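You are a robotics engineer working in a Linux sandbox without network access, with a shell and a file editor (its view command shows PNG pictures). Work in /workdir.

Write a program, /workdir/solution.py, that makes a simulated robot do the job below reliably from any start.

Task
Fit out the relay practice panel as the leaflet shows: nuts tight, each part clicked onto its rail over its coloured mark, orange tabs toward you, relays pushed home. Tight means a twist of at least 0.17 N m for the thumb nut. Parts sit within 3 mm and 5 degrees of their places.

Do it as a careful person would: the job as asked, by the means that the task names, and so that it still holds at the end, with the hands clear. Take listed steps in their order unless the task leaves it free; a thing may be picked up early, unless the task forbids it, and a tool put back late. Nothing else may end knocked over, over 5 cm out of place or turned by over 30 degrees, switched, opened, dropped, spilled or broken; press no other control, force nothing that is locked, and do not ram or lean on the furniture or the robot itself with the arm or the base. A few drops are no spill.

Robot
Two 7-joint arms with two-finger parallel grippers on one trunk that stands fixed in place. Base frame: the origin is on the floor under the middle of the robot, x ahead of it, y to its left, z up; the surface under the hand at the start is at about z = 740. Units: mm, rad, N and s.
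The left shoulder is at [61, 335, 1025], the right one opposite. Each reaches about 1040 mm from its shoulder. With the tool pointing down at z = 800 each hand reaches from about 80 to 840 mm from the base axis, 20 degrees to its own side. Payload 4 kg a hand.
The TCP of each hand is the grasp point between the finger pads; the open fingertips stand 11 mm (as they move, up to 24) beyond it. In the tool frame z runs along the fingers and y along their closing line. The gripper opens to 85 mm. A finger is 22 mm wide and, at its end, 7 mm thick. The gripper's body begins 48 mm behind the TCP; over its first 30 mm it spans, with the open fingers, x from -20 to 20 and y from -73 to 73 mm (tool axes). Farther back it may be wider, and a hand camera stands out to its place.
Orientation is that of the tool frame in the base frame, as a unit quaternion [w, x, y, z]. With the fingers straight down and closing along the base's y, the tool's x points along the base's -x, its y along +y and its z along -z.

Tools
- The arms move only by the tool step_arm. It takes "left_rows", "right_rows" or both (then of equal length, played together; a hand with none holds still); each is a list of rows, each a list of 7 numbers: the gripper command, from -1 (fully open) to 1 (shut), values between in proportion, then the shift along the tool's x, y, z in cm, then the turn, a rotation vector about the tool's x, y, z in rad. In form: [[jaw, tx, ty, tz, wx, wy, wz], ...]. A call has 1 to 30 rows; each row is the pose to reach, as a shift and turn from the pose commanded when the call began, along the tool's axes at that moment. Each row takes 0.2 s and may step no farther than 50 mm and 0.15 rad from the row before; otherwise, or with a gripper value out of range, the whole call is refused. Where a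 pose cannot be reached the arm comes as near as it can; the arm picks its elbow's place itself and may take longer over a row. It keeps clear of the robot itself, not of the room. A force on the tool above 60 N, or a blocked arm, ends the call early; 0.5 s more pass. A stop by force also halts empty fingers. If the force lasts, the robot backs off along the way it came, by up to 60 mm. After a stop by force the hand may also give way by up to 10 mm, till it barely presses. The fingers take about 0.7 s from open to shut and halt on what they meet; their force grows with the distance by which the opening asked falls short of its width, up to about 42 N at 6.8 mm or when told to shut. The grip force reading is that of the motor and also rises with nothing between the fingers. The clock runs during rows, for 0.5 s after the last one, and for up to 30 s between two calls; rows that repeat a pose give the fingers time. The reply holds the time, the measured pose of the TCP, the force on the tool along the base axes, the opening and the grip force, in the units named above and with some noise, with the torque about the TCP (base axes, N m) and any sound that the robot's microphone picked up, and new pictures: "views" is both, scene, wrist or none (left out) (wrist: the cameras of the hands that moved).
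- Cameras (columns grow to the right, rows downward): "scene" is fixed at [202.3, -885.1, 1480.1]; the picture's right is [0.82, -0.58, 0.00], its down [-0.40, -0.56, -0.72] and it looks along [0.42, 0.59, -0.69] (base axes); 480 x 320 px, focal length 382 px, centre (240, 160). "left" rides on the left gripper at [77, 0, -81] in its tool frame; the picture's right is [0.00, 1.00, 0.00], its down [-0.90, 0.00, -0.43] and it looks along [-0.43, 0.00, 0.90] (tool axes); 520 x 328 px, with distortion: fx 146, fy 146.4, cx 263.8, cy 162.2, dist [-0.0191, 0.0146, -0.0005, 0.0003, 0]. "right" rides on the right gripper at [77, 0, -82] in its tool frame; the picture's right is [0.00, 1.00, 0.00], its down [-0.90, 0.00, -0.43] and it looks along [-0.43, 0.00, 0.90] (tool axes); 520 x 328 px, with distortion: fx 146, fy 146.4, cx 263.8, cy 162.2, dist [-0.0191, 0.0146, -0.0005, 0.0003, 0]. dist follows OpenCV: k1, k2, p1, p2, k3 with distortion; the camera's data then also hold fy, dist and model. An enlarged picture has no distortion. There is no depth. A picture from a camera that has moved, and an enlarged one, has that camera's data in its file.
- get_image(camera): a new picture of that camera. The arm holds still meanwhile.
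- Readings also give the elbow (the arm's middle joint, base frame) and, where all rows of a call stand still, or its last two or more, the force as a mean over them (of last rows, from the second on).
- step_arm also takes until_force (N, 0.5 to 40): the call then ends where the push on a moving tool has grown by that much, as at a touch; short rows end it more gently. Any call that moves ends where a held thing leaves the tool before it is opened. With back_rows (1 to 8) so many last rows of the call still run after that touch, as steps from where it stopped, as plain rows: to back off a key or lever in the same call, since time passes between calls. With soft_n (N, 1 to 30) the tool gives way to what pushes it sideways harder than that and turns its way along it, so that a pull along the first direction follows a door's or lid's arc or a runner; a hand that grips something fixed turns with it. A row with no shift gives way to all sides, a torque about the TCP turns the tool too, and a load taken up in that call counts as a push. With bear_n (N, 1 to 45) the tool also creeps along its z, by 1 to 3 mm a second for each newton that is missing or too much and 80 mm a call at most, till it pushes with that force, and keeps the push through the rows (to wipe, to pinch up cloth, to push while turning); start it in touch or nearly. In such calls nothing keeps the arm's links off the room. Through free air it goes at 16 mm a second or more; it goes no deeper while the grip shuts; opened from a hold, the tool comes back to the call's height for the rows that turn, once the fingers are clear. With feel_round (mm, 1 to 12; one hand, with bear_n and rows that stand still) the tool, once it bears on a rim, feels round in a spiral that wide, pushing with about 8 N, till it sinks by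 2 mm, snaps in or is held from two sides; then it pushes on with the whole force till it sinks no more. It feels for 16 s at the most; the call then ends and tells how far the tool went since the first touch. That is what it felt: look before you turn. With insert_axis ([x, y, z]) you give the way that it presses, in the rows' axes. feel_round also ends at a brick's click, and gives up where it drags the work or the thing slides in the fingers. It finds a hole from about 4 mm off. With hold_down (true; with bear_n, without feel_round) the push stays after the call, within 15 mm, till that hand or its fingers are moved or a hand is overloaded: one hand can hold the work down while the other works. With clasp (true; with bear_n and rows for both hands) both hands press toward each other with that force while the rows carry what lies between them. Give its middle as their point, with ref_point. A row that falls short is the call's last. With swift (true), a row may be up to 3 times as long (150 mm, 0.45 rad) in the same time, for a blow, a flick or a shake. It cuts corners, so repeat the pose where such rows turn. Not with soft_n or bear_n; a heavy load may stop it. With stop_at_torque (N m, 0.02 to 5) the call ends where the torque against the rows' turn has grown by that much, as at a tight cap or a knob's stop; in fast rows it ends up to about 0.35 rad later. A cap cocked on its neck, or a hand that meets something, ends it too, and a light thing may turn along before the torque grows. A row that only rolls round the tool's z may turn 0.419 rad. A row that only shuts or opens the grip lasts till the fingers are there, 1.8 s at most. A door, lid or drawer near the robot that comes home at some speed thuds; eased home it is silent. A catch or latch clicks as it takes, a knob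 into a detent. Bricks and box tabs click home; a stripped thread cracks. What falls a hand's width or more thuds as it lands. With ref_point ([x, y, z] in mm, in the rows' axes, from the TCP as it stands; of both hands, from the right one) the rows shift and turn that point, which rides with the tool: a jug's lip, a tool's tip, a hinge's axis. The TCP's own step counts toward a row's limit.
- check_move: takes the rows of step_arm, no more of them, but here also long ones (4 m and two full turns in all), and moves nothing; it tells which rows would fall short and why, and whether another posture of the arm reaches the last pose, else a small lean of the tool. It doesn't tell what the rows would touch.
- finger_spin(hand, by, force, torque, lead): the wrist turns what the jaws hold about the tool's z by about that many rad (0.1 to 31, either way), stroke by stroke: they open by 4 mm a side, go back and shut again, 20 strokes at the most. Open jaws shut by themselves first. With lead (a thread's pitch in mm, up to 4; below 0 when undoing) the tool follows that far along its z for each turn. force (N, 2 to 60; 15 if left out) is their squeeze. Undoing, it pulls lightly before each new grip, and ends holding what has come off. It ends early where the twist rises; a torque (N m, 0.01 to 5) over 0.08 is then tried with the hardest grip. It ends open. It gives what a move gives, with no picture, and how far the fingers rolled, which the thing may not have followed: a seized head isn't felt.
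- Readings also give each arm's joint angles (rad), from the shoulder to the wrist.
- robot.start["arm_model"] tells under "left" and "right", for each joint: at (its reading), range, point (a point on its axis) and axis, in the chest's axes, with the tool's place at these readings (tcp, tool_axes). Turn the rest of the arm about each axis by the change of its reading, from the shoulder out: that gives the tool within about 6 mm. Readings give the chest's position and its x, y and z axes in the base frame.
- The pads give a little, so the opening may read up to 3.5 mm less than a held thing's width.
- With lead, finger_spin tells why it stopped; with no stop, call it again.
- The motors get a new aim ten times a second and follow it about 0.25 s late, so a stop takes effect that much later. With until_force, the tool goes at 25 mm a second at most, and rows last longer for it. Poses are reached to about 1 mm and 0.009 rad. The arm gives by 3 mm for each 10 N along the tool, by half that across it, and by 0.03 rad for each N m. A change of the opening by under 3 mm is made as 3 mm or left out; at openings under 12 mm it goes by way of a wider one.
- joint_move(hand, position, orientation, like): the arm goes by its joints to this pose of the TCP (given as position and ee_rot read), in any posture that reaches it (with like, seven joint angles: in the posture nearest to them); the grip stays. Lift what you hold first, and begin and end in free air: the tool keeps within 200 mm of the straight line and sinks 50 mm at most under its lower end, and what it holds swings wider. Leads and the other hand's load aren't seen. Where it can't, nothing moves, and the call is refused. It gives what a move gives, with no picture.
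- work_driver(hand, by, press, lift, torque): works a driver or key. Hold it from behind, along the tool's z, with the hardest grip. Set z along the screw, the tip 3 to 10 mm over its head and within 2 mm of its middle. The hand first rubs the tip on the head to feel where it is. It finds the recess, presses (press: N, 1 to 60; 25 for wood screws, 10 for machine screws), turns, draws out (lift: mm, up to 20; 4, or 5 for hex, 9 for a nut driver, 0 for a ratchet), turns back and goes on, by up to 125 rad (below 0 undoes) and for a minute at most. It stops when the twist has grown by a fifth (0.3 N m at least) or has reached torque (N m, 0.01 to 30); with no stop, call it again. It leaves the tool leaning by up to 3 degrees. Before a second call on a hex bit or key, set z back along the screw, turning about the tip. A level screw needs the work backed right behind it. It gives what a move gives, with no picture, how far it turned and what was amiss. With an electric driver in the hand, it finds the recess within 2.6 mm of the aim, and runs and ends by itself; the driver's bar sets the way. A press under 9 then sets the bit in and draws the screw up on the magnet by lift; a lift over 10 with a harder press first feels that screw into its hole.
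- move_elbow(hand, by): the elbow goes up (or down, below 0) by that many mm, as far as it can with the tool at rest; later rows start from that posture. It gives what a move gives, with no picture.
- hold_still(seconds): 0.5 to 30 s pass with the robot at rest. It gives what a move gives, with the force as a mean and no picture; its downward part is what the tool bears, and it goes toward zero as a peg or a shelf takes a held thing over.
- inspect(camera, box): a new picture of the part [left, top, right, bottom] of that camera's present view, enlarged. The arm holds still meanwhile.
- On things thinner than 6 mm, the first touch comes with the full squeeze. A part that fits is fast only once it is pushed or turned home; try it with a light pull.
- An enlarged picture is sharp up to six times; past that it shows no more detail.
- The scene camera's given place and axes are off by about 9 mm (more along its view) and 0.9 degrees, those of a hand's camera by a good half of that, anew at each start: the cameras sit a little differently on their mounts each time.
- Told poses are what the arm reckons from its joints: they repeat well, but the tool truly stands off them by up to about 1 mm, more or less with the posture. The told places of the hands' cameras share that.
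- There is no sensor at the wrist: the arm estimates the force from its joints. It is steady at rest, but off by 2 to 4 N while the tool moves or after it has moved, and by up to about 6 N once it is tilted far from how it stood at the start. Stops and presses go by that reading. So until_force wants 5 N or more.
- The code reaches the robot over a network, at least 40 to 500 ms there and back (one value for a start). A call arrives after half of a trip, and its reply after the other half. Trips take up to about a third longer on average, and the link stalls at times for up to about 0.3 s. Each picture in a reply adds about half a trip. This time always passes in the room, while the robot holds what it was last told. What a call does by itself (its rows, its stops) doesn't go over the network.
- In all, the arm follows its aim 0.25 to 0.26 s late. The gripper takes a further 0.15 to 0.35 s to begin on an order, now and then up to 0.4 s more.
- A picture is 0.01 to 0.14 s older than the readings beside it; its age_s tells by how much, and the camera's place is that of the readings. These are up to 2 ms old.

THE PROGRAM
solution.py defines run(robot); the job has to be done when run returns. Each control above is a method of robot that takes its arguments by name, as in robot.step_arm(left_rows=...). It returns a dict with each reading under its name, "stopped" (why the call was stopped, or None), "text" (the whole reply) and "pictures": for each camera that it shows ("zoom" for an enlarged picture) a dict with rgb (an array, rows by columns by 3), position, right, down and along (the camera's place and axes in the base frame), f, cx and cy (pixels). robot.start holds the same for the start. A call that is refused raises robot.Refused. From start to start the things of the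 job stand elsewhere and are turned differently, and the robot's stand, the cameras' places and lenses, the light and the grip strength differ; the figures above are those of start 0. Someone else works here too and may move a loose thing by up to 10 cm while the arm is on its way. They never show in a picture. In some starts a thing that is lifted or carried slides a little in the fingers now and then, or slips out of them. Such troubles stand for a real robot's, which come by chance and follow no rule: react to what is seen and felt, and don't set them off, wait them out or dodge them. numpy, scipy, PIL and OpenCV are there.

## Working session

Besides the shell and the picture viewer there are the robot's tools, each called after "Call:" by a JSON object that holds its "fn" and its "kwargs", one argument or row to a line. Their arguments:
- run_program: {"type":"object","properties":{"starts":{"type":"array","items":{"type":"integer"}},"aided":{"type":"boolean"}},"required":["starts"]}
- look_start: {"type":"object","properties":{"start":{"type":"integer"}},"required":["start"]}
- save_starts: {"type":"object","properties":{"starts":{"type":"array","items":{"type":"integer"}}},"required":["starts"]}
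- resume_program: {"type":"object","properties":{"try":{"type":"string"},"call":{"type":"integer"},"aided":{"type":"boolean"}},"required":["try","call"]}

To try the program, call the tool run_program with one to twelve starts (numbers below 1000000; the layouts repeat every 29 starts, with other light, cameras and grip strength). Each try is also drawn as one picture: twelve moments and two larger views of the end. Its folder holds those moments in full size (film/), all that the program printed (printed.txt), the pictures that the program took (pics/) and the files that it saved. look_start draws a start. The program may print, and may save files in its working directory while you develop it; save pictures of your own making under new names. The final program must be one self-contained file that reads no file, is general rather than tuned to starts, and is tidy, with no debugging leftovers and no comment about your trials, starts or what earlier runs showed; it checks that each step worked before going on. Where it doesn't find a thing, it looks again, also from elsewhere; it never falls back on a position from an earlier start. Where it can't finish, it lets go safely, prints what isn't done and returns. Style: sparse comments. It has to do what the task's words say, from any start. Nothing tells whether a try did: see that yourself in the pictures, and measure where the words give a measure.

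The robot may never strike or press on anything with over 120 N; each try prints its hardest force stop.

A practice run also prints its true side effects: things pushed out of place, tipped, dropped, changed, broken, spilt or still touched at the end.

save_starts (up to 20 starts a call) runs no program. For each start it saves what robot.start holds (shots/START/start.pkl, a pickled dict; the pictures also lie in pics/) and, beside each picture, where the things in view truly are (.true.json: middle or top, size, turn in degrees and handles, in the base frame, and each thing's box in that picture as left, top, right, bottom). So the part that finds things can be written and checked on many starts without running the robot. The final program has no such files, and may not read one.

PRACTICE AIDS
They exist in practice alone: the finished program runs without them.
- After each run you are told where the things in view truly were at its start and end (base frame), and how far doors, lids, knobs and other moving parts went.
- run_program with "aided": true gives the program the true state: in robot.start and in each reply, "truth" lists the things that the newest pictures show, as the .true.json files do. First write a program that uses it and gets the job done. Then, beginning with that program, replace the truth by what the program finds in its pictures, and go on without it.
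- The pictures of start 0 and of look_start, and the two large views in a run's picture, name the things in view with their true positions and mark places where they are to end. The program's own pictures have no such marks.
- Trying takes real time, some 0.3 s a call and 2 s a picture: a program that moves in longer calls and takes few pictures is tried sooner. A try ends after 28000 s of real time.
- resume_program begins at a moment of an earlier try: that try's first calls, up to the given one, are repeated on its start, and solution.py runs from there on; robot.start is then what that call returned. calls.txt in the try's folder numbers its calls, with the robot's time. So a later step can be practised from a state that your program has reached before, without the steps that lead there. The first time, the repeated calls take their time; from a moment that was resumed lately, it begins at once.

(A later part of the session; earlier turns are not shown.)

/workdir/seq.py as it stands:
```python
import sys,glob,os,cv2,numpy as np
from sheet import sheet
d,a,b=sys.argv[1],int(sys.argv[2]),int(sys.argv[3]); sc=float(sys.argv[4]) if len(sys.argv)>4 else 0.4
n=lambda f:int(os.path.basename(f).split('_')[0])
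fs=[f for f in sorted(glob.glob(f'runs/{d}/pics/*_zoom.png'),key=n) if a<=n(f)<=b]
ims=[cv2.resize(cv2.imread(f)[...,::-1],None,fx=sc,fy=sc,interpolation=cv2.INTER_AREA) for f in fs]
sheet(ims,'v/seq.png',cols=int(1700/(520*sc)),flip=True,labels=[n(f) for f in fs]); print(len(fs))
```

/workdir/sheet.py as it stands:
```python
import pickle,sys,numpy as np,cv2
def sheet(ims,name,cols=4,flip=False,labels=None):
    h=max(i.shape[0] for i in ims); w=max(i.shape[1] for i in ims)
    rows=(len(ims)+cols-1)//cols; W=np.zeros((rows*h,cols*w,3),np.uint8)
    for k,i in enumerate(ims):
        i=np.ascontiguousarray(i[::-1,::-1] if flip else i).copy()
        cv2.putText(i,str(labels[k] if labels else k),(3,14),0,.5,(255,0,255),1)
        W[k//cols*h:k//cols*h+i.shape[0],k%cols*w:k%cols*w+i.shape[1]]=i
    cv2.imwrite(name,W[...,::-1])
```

View /workdir/v/seq.png

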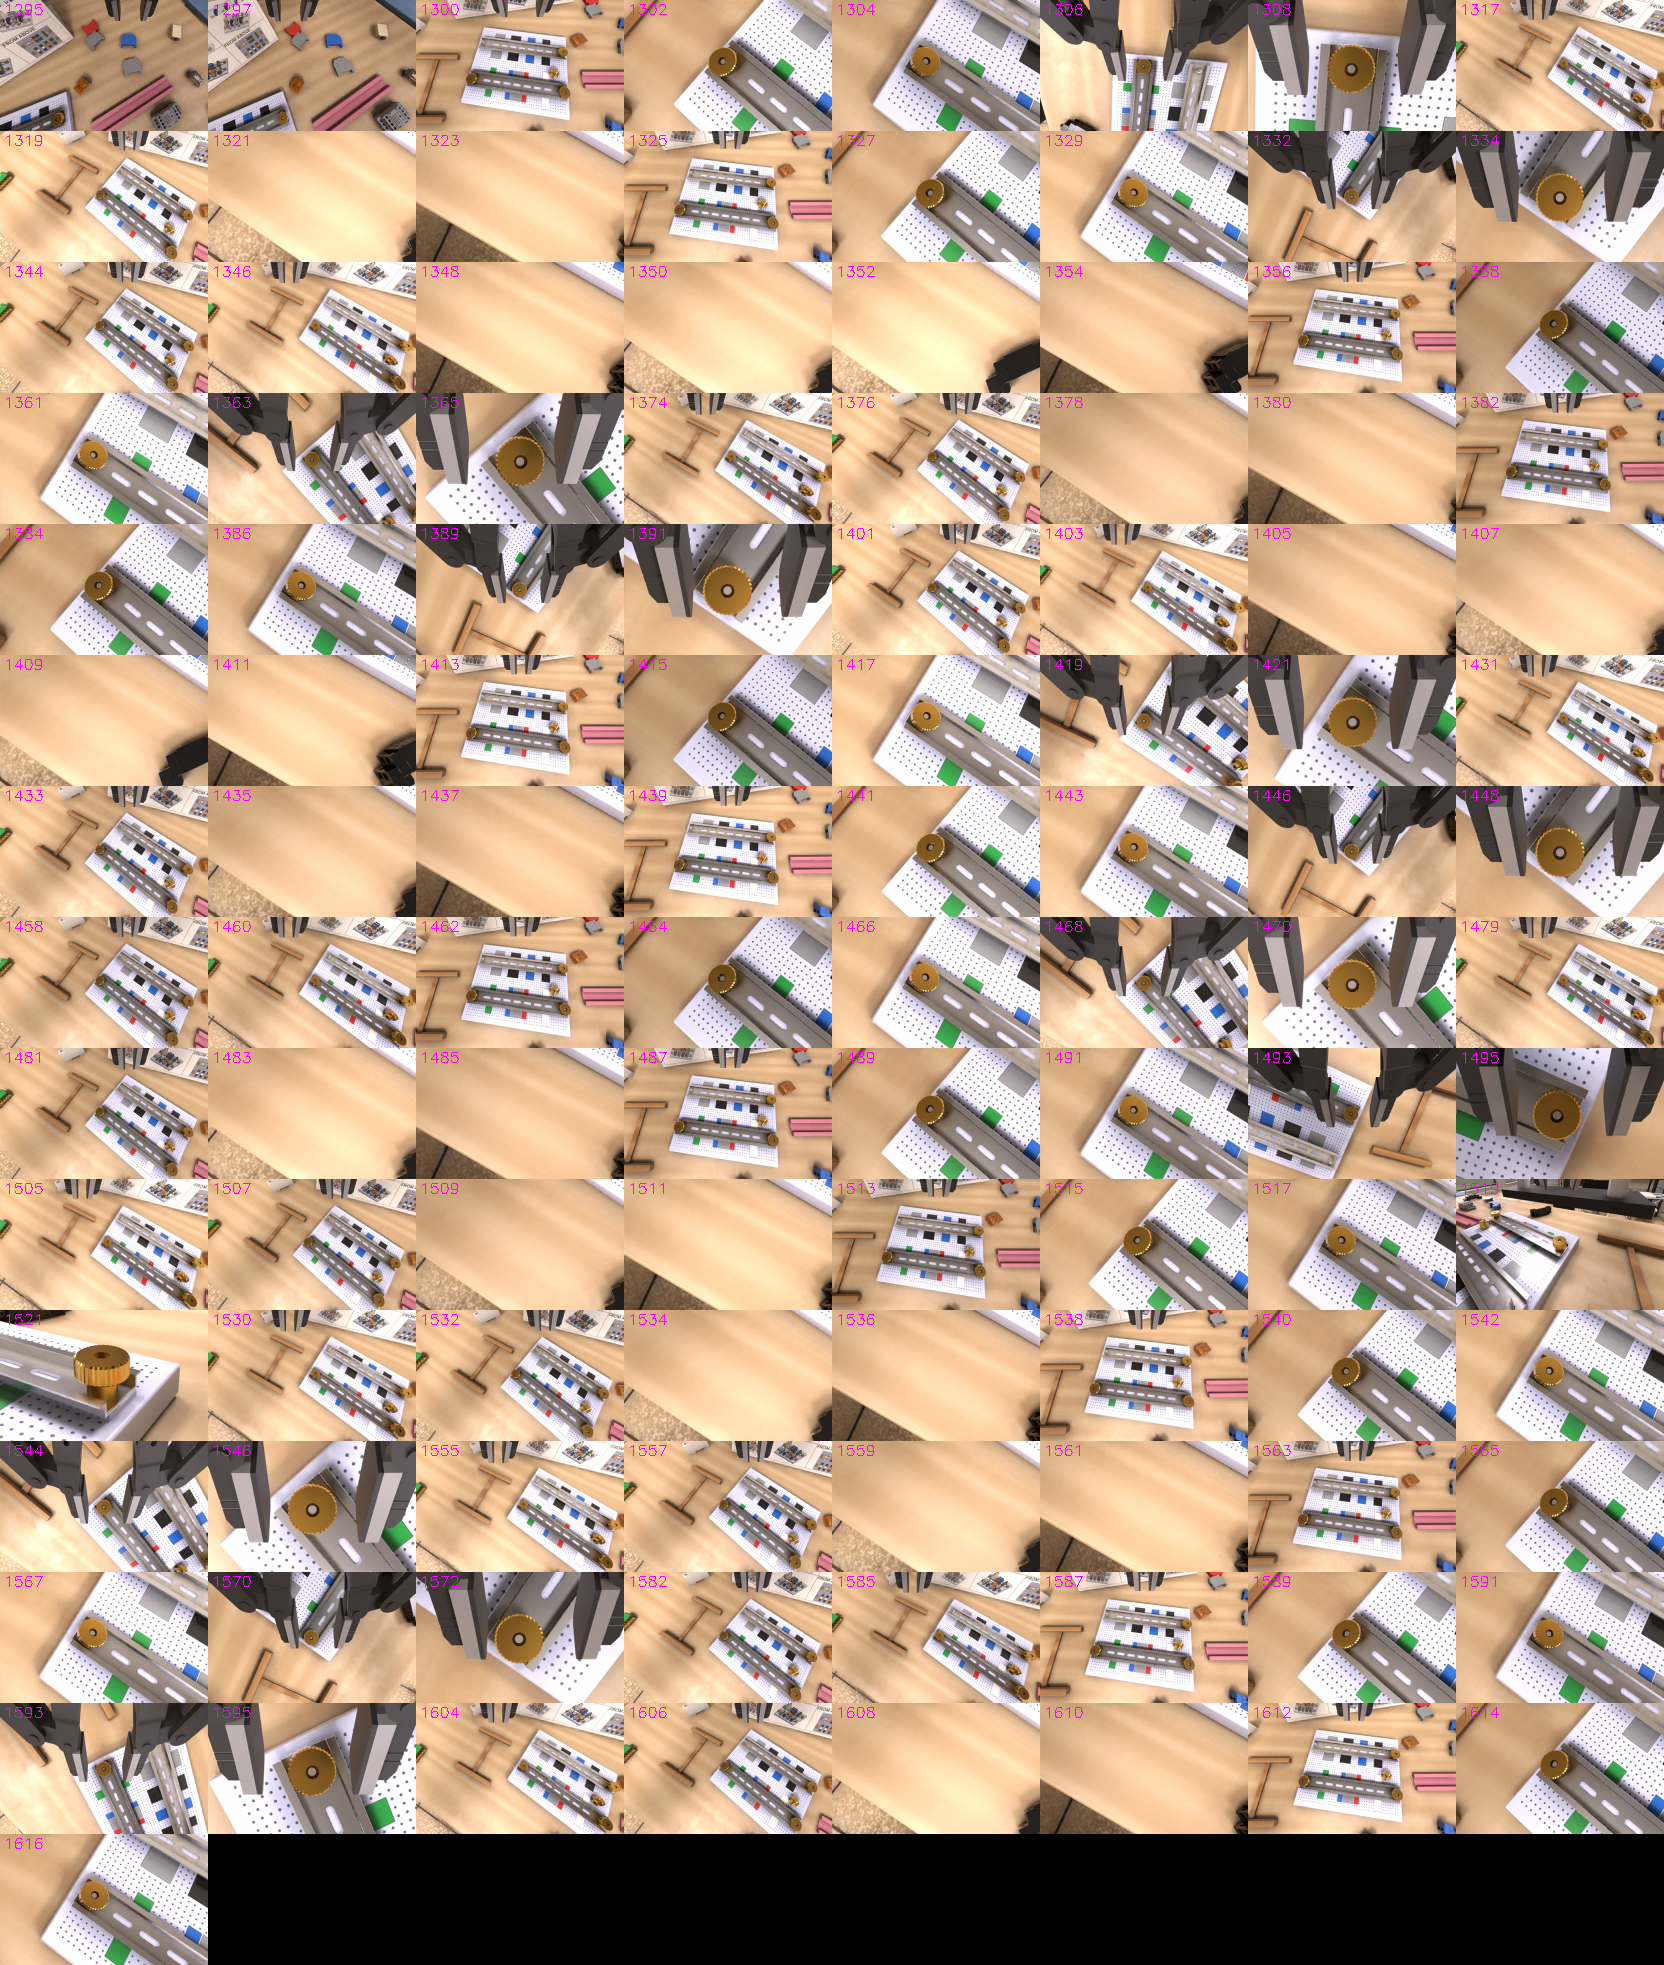

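```bash
cd /workdir && python3 - <<'E'
import cv2
from sheet import sheet
ns=[349,351,363,392,394,404,416,418,428,460,462,471,487,489,499]
sheet([cv2.imread(f'runs/031_start60/pics/{n}_zoom.png')[...,::-1] for n in ns],'v/a.png',cols=3,flip=True,labels=ns)
E
cat src/e_survey.py | sed -n '95,250p'; cat off.py
```

```text
        beyond = cv2.distanceTransform(1 - mask, cv2.DIST_L2, 3) / view.scale(frame[:3, 3])
        rim = (beyond > 5) & (beyond < 10)
        rims.append(0.3 if known else view.odd[rim].sum() / max(rim.sum(), 1))
        colours.append(view.colour(mask))
    darkest = min(colours, key=lambda colour: colour[2])
    return edge_score(kind.shape, frame, views) * (0.3 + 0.7 * colour_match(kind, darkest)) * (1 - 0.5 * np.mean(rims))


def likeliest(things):
    return max(filter(None, things), key=lambda thing: thing.likeness, default=None)


def identify(kinds, place, views, level=TABLE, radius=25):
    """The likeliest thing near a place, or None. The usual ways to lie are tried first."""
    best = None
    for usual in (True, False):
        fits = {}
        for kind in kinds:
            if kind.shape not in fits:
                trials = [frame for rest in (kind.rests if usual else kind.tumbles) for view in views[:2] for frame in
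                          match(kind.shape, all_headings(kind.shape, rest, place, level), view, radius)]
                trials.sort(key=lambda frame: -edge_score(kind.shape, frame, views, 1.5))
                fits[kind.shape] = [fit(kind.shape, frame, views)[0] for frame in trials[:6]]
            best = likeliest([best] + [Thing(kind, f, likeness(kind, f, views), views) for f in fits[kind.shape]])
        if best and best.likeness > 0.42:
            break
    if best and best.likeness > 0.18:
        best.orient(views)
        return best
    return None


def fallen_rails(place, views):
    """Poses for a rail that lies about level, either way up. Its slots repeat, so it is also slid along."""
    steps = [shift(x=x) for x in range(-30, 31, 5)] + [shift(0, y, z) for y in (-4, 0, 4) for z in (-6, 0, 6)]
    for rest in (UPRIGHT, OVERTURNED):
        trials = [frame for level in TABLE + np.arange(4, 45, 8) for view in views[:2]
                  for frame in match(RAIL, all_headings(RAIL, rest, place, level, 120), view, 70, keep=2)]
        trials.sort(key=lambda frame: -edge_score(RAIL, frame, views, 2))
        frame, score = best_of(fit(RAIL, trial, views, (20, 20, 20, 0.05, 0.05, 0.05), reach=4) for trial in trials[:8])
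        for _ in range(2):
            frame, score = best_of(fit(RAIL, frame @ step, views, FREE, reach=2.5) for step in steps)
        if score > 0.5:
            yield frame


def fallen_parts(shape, place, views, count=150):
    """Poses for a small part that may lie in any way at all."""
    slants = [turn(x=np.arccos(1 - 2 * k / count)) @ turn(z=2.4 * k) for k in range(count + 1)]
    slants = [slant @ pose(-shape.middle) for slant in slants if np.ptp(apply(slant, shape.corners)[:, 2]) < 80]
    frames = [frame for slant in slants
              for frame in all_headings(shape, slant, place, place[2] + lowest([(shape, slant)]))]
    for view in views[:2]:
        for frame in match(shape, frames, view, 14 + shape.radius / 4, keep=16, finest=1.7):
            ray = unit(apply(frame, shape.middle) - view.camera[:3, 3])
            frame = max((pose(d * ray) @ frame for d in range(-20, 21, 4)),
                        key=lambda f: edge_score(shape, f, views, 2))
            for reach in (4, 2.5):
                frame = fit(shape, frame, views, FREE, reach=reach)[0]
            yield frame


def find_tumbled(kind, place, views, known, patch=None):
    """A thing that has fallen on the known things near a place, or None. patch: its pixels in the last picture."""
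    shape, things = kind.shape, []
    for frame in fallen_rails(place, views) if shape is RAIL else fallen_parts(shape, place, views):
        if clearance(shape, frame, known) > -5 and lowest([(shape, frame)]) > TABLE - 3:
            if patch is None:
                merit = likeness(kind, frame, views, known)
            else:
                outline = views[-1].outline(shape, frame)
                merit = edge_score(shape, frame, views) * outline[patch[:, 1], patch[:, 0]].sum() / (outline.sum() + 1)
            things.append(Thing(kind, frame, merit, views))
    best = likeliest(things)
    if best and best.likeness > 0.25:
        best.orient(views)
        return best
    return None


def changed_patches(before, now, shape, frame):
    """The pixels of each patch on a thing that differs between two pictures from one place, the most striking first."""
    pixels = np.dstack(np.indices(now.rgb.shape[:2])[::-1])
    earlier = before.project(now.ground(pixels, frame[2, 3]))
    old, new = (cv2.GaussianBlur(tint(rgb), (0, 0), 1) for rgb in (sample(before.rgb, earlier), now.rgb))
    old += np.median(new - old, axis=(0, 1))
    beyond = new - np.clip(new, cv2.erode(old, None), cv2.dilate(old, None))
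    change = np.linalg.norm(beyond * (2, 2, 1), axis=2) * cv2.erode(np.uint8(before.covers(earlier)), np.ones((7, 7)))
    within = now.outline(shape, frame) | now.outline(shape, shift(z=25) @ frame)
    changed = cv2.GaussianBlur(np.minimum(change, 0.25), (0, 0), 2.5) > 0.08
    labels, count = ndimage.label(changed & (cv2.dilate(within, np.ones((41, 41))) > 0))
    patches = [patch for patch in (labels == k + 1 for k in range(count)) if within[patch].sum() > 120]
    return [pixels[patch] for patch in sorted(patches, key=lambda patch: -(change * within)[patch].sum())]


def locate_patch(pixels, view, others):
    """Where a patch of one picture is, from the level at which the other pictures agree with it."""
    def disagreement(points):
        return sum(abs(tint(sample(other.rgb, other.project(points))) - tints).mean(0) @ (2, 2, 1) for other in others)

    pixels = pixels[::1 + len(pixels) // 2000]
    tints = tint(sample(view.rgb, pixels))
    return min((view.ground(pixels, z) for z in TABLE + np.arange(6, 110, 3)), key=disagreement).mean(0)


def kinds_by_colour(kinds, body, views):
    colours = [view.colour(view.outline(*body)) for view in views]
    return [kind for kind in kinds if max(colour_match(kind, colour, 2) for colour in colours) > 0.3]


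def find_bars(choices, count, mask, views):
    """Up to count long things in a mask. choices: their kinds, each with the level that it may lie on."""
    around = CELL * np.dstack(np.mgrid[-56:57, -56:57])
    bars = [(abs(around @ rotation(a * Z)[:2, :2]) < (110, 13)).all(2) for a in np.arange(0, PI, PI / 24)]
    found, tried = [], np.zeros(mask.shape, bool)
    for _ in range(count + 6):
        rest = (mask & ~footprint([thing.body for thing in found], 17)).astype(np.float32)
        cover = functools.reduce(np.maximum, (cv2.filter2D(rest, -1, bar / bar.sum()) for bar in bars))
        cover = cv2.GaussianBlur(cover, (0, 0), 2) * ~tried
        if len(found) == count or cover.max() < 0.4:
            break
        place = np.r_[MAP[np.unravel_index(cover.argmax(), cover.shape)], TABLE + REST_TOP]
        tried |= np.linalg.norm(MAP - place[:2], axis=2) < 20
        near = best_views(views, place, 120, 3)
        thing = near and likeliest(identify([kind], place, near, level, 45) for kind, level in choices)
        if thing and edge_score(*thing.body, near) > 0.27 and room([thing.body], [t.body for t in found]) > 0:
            across = [shift(y=y) @ turn(z=a) for y in (0, -4, 4, -9, 9) for a in (0, -0.03, 0.03)]
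            for steps in (across, [shift(x=x) for x in range(-50, 51, 5)]) * 2:
                thing.frame = best_of(fit(thing.shape, thing.frame @ step, near) for step in steps)[0]
            found.append(thing)
    return found


def next_patch(mask):
    """The middle of the leftmost patch that could be a part, as a round body; or None."""
    depth = depth_in(mask)
    peaks = (depth >= 6) & (depth == cv2.dilate(depth, np.ones((25, 25))))
    if not peaks.any():
        return None
    best = MAP[peaks][:, 1].argmax()
    return Shape([cylinder(min(depth[peaks][best], 30), -10, 10)], pitch=8), shift(*MAP[peaks][best], TABLE + 10)


def is_gone(thing, views):
    """Whether the pictures show that a thing no longer lies as it did."""
    views = [view for view in best_views(views, thing.middle, thing.shape.radius)
             if view.shows(apply(thing.frame, thing.shape.skin)).mean() > 0.7]
    if not views or (here := fit(*thing.body, views, reach=2)[1]) > 0.5:
        return False
    trials = match(thing.shape, all_headings(*thing.body, thing.middle, lowest([thing.body])), views[0], 22)
    return here < 0.18 or max(fit(thing.shape, frame, views)[1] for frame in trials) > 1.25 * here + 0.05
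import pickle,time,glob,sys
exec(''.join(open(f).read() for f in sorted(glob.glob('/workdir/src/[a-h]_*.py'))))
from sheet import sheet
np.set_printoptions(precision=2,suppress=True,linewidth=200)
def load(d): return View(d['picture'],d['camera'],d['tool'],hand(d.get('gap',85),d['tool'])[:2])
def draw(v,items,im=None,k=1):
    im=cv2.resize(v.rgb,None,fx=k,fy=k,interpolation=cv2.INTER_CUBIC) if im is None else im
    for s,T in items:
        for u in v.edges(s,T)[1]: cv2.circle(im,tuple(((u+.5)*k-.5).round().astype(int)),0,(0,255,0),-1)
    return im
import json
def pic(run,n,E,name='left',s=0,gap=85):
    f=glob.glob(f'/workdir/runs/{run}/pics/{n:03d}_zoom.json')[0]; p=json.load(open(f)); p['rgb']=cv2.imread(f[:-4]+'png')[...,::-1].copy()
    st=pickle.load(open(f'/workdir/shots/{s}/start.pkl','rb'))
    class R: start=st
    a=Arm(R,name); told=told_pose(p); tool=told@inv(a.mount)
    return View(p,told@E,tool,hand(gap,tool)[:2])
def ortho(v,T,o,a,b,ha,hb,k=6,grid=5):
    A=np.arange(-ha*k,ha*k+1)/k; B=np.arange(hb*k,-hb*k-1,-1)/k
    im=sample(v.rgb,v.project(apply(T,np.array(o,float)+A[None,:,None]*np.array(a)+B[:,None,None]*np.array(b)))).copy()
    for i in np.nonzero(A%grid==0)[0]:
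        for j in np.nonzero(B%grid==0)[0]: cv2.circle(im,(int(i),int(j)),1,(255,0,255) if A[i]==0 or B[j]==0 else (0,255,0),-1)
    return im
def survey(s):
    cal=pickle.load(open(f'runs/cal{s}.pkl','rb')); D=pickle.load(open(f'runs/008_start{s}/data.pkl','rb')); vs=[]
    for n,d in D['survey']:
        v=load(d); v.camera=v.camera@cal[n]; v.arm=n; vs.append(v)
    return vs,cal['left_plate'],D['truth']
def prep(vs):
    for n in ('left','right'):
        my=[v for v in vs if v.arm==n]; w=wood_tint(my[1::3])
        for v in my: v.wood=w
NAME={k:n for n,k in KINDS.items()}
def records(run,files=6):
    out=[]
    for n in sorted(glob.glob(f'/workdir/runs/{run}/data*.pkl'))[:files]:
        f=open(n,'rb')
        while True:
            try: out.append(pickle.load(f))
            except EOFError: break
    return out
def V(d):
    v=View(dict(rgb=cv2.imdecode(d['png'],1),f=d['f'],cx=d['c'][0]+.5,cy=d['c'][1]+.5),d['camera'],d['tool'],hand(d['gap'],d['tool'])[:2]+[(globals()[n],f) for n,f in d['blockers']],d['wood']); v.truth=d['truth']; v.n=d['n']; v.gap=d['gap']; return v
def grid(ims,name='v/a.png',cols=3):
    h,w=max(i.shape[0] for i in ims),max(i.shape[1] for i in ims); W=np.zeros(((len(ims)+cols-1)//cols*h,min(cols,len(ims))*w,3),np.uint8)
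    for k,i in enumerate(ims): W[k//cols*h:k//cols*h+i.shape[0],k%cols*w:k%cols*w+i.shape[1]]=i
    cv2.imwrite('/workdir/'+name,W[...,::-1])
def bench(run):
    d=[d for t,d in records(run) if t=='bench'][0]
    class R: start=d['start']
    b=(globals().get('Fitter') or globals().get('Planner') or Bench)(R); b.plate=d['plate']; b.top=d['top']; b.fixtures=[(globals()[n],f) for n,f in d['fixtures']]; b.loose=[]
    for n,f,v,l in d['loose']: t=Thing(KINDS[n],f,l); t.votes=v; b.loose.append(t)
    for a,(e,w) in zip(b.arms,d['arms']): a.mount_error=e; a.wood=w; a.tool=a.aim=a.home; a.joints=a.chain.solve(a.home)
    b.truth=d['start'].get('truth'); return b
cv2.setNumThreads(1)
```

View /workdir/v/a.png

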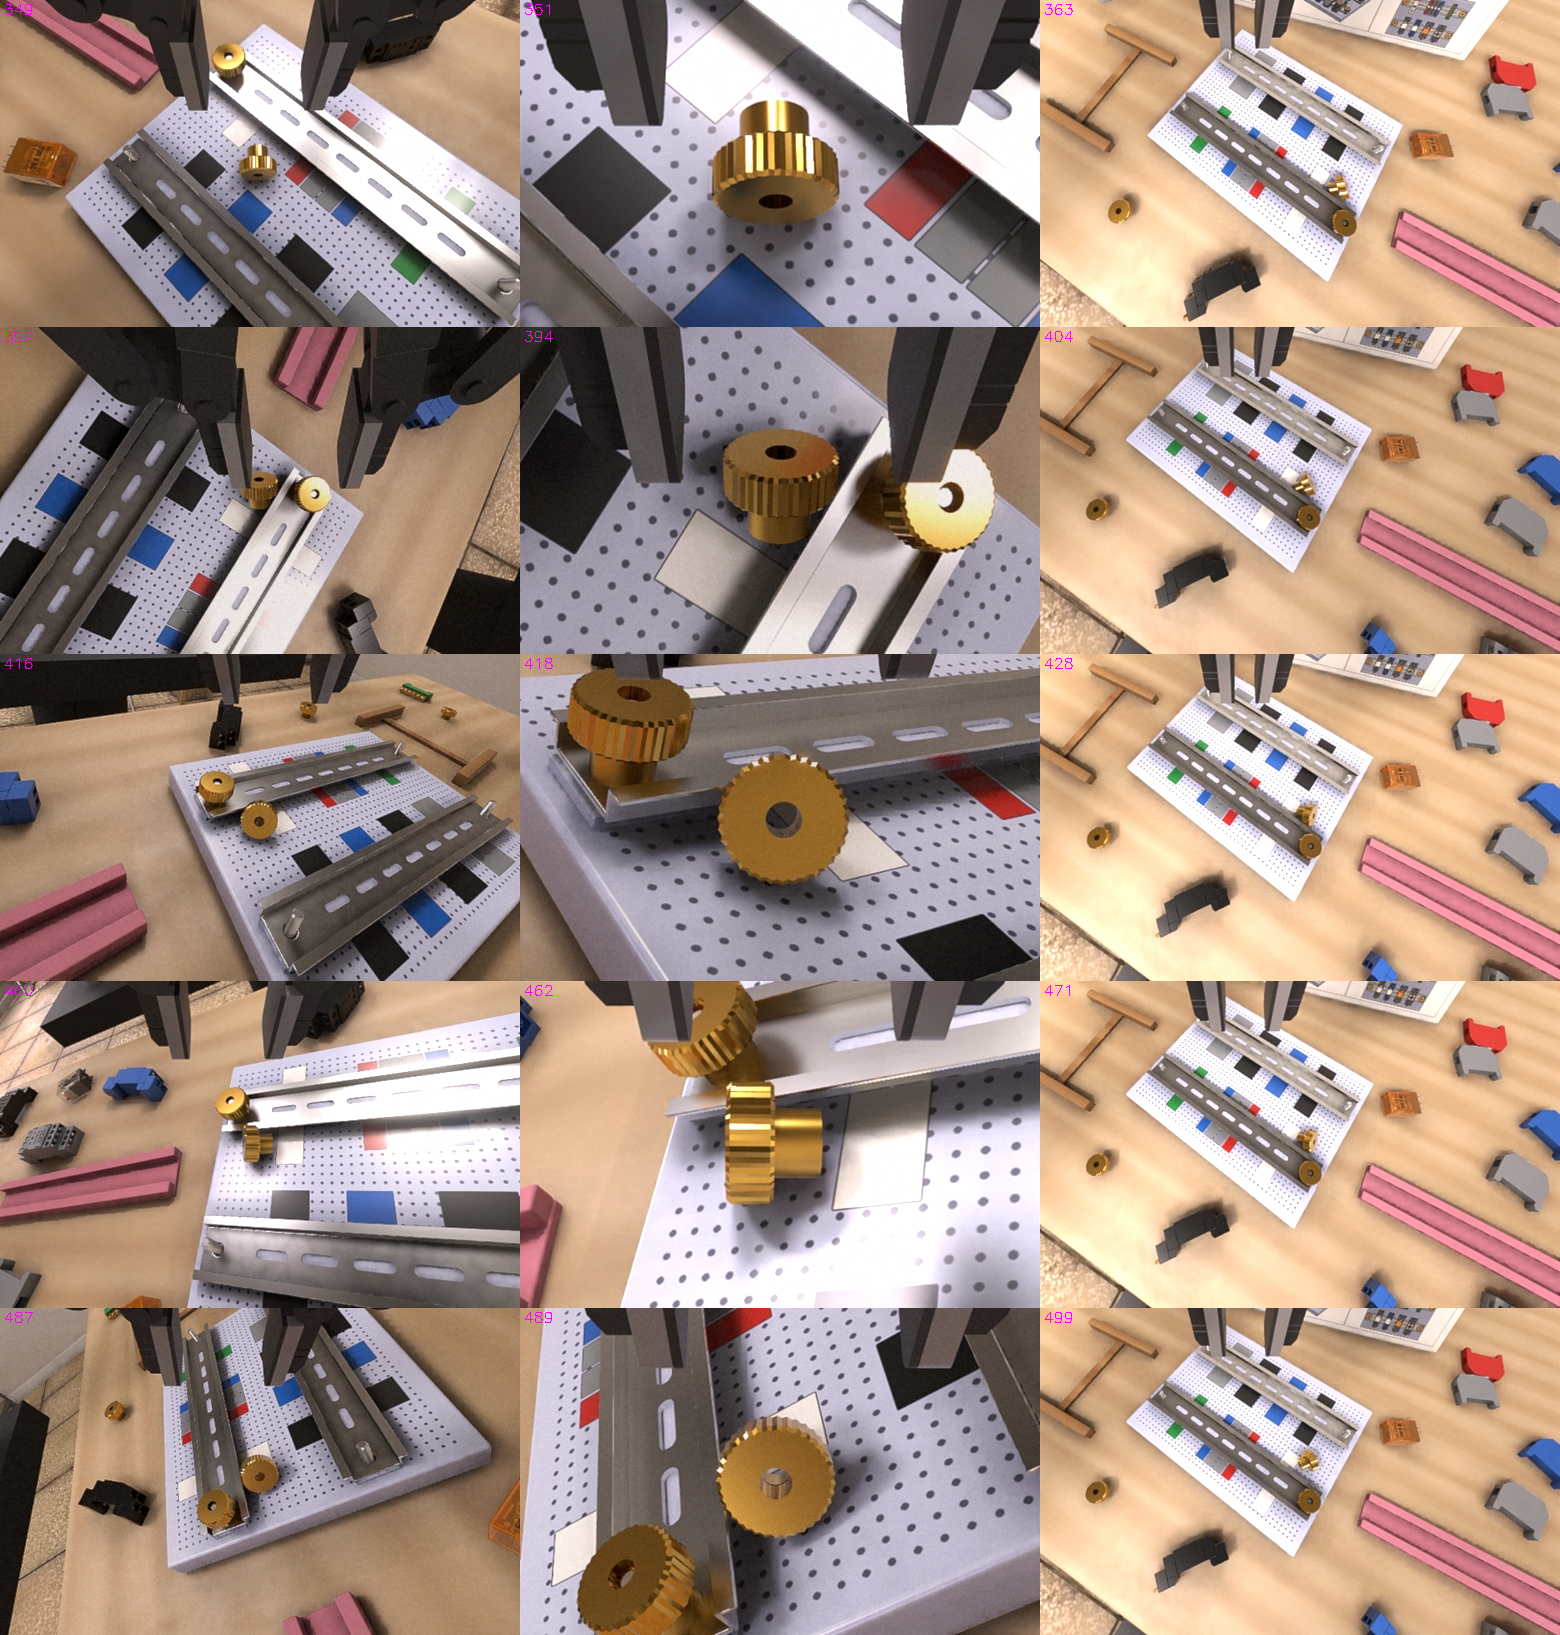

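```bash
cd /workdir && python3 seq.py 031_start60 499 960 0.3
```

```text
227
```

View /workdir/v/seq.png

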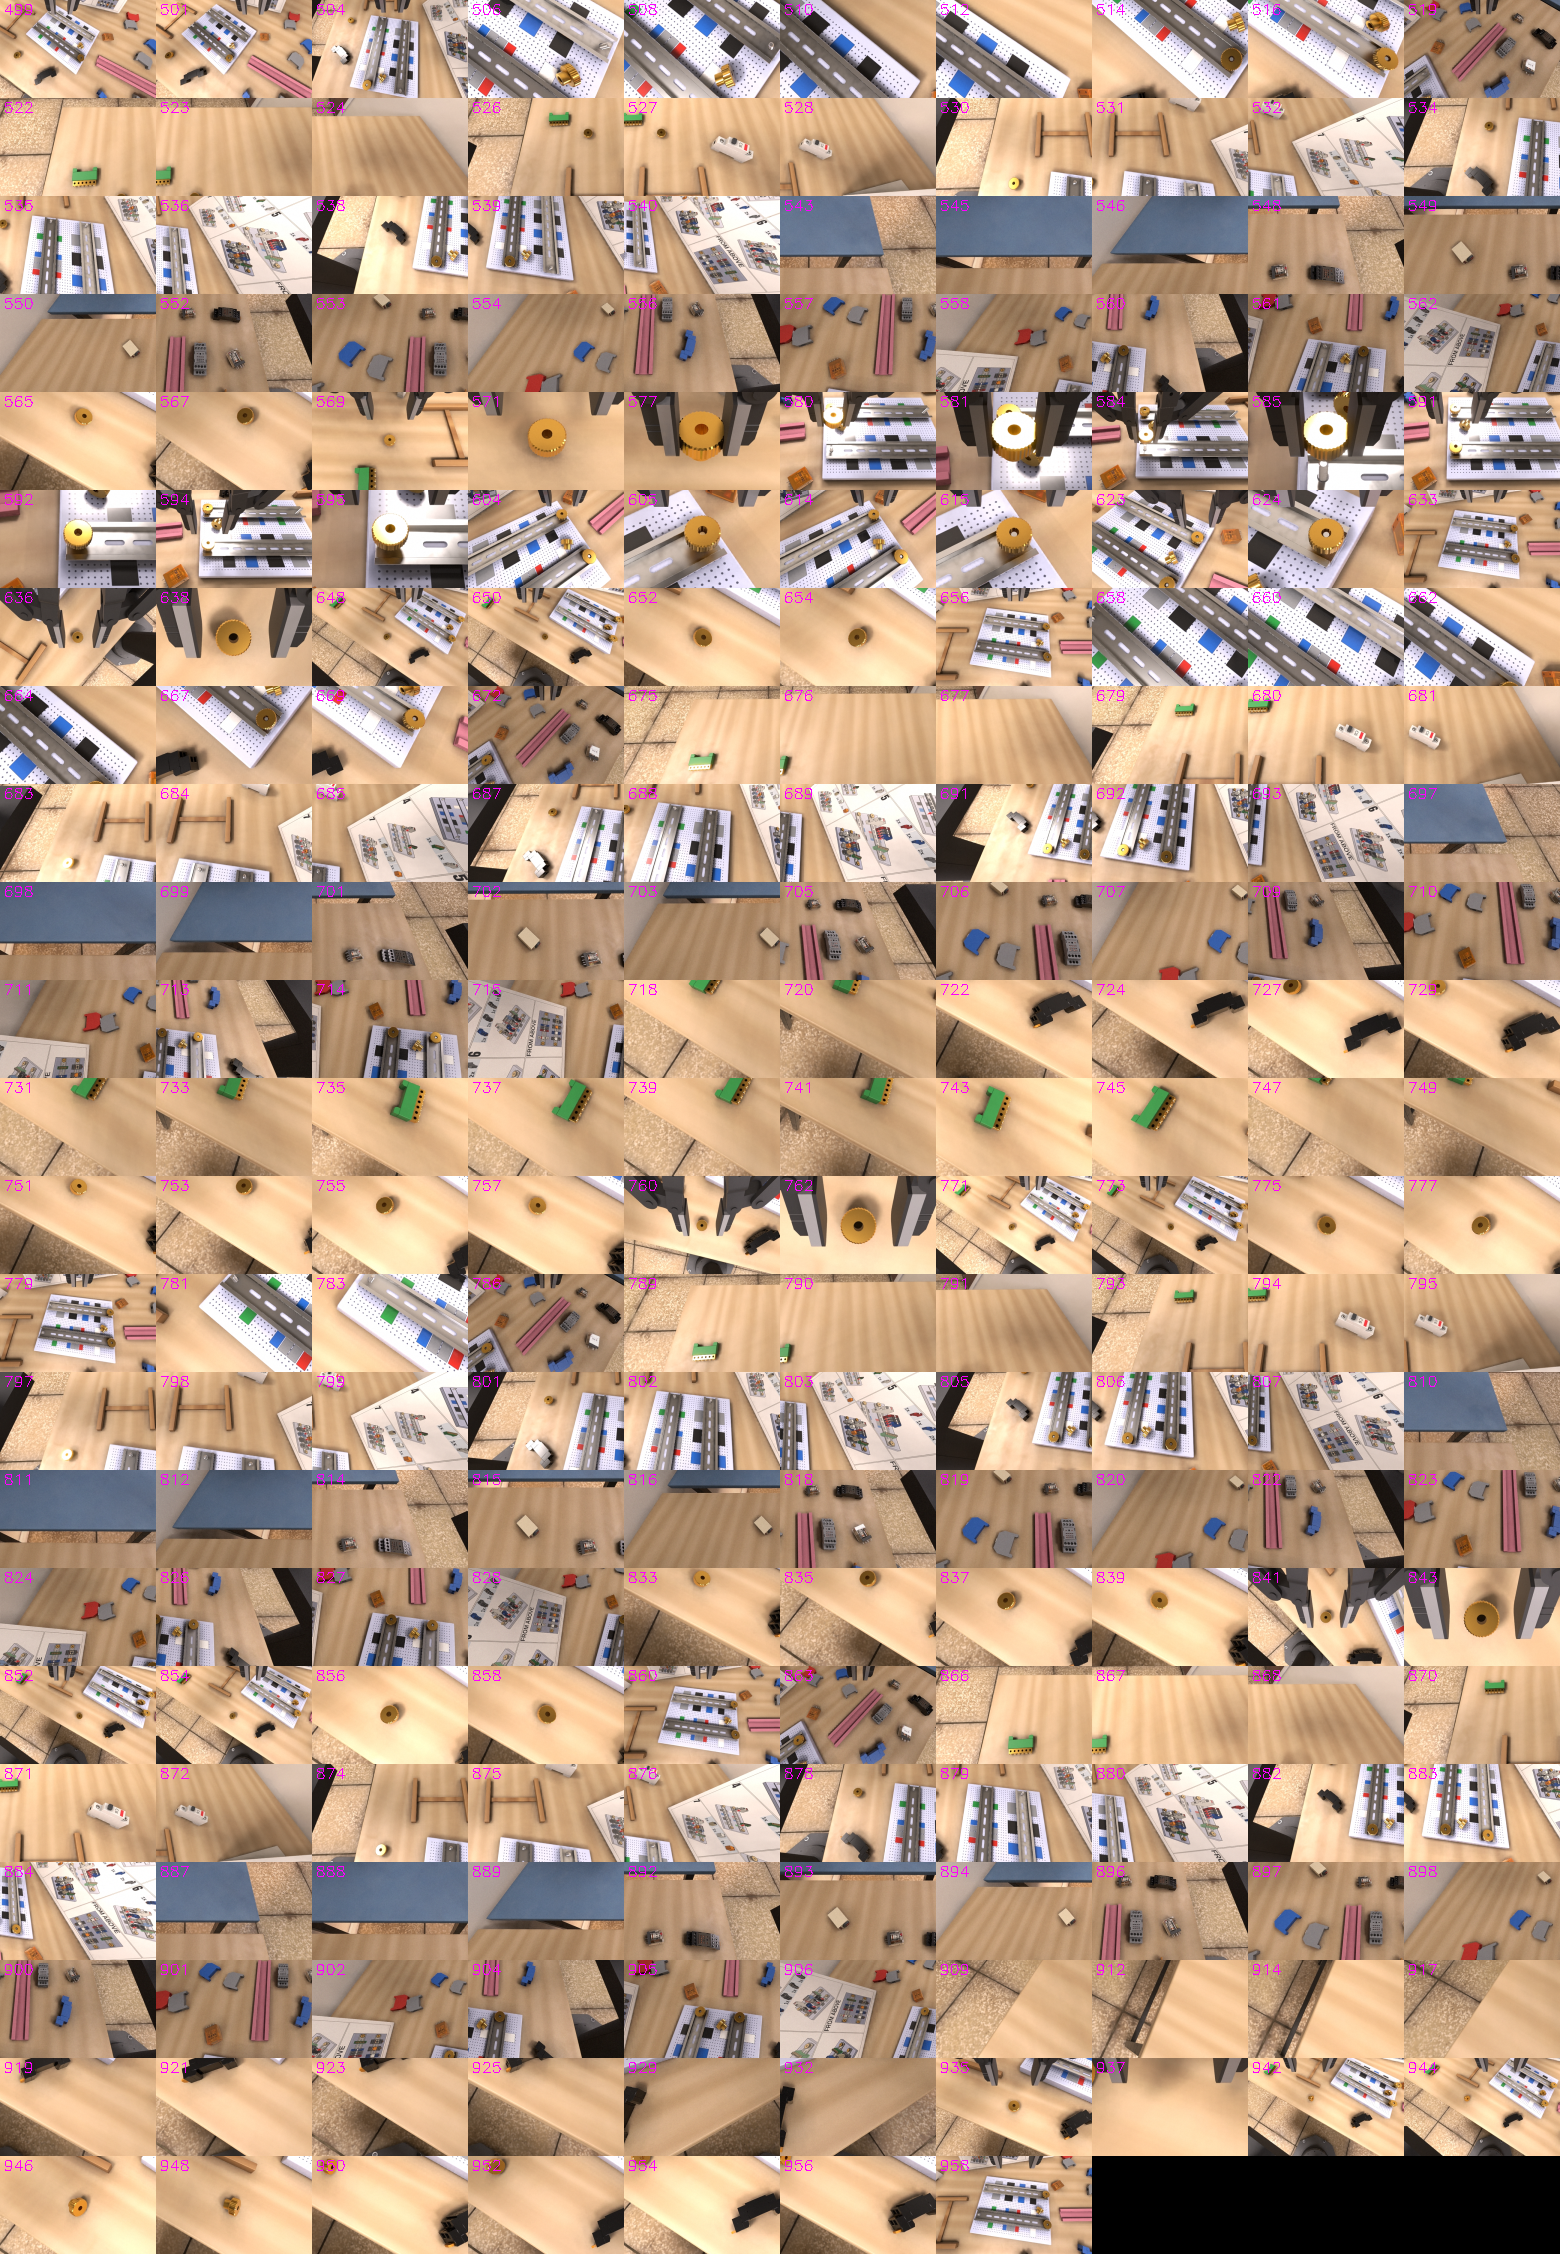

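Call:
{"fn": "save_starts", "kwargs": {
  "starts": [60,69]
}}

```text
shots/60: start.pkl, pics/000_scene.true.json, pics/000_right.true.json, pics/000_left.true.json
shots/69: start.pkl, pics/000_scene.true.json, pics/000_right.true.json, pics/000_left.true.json
```

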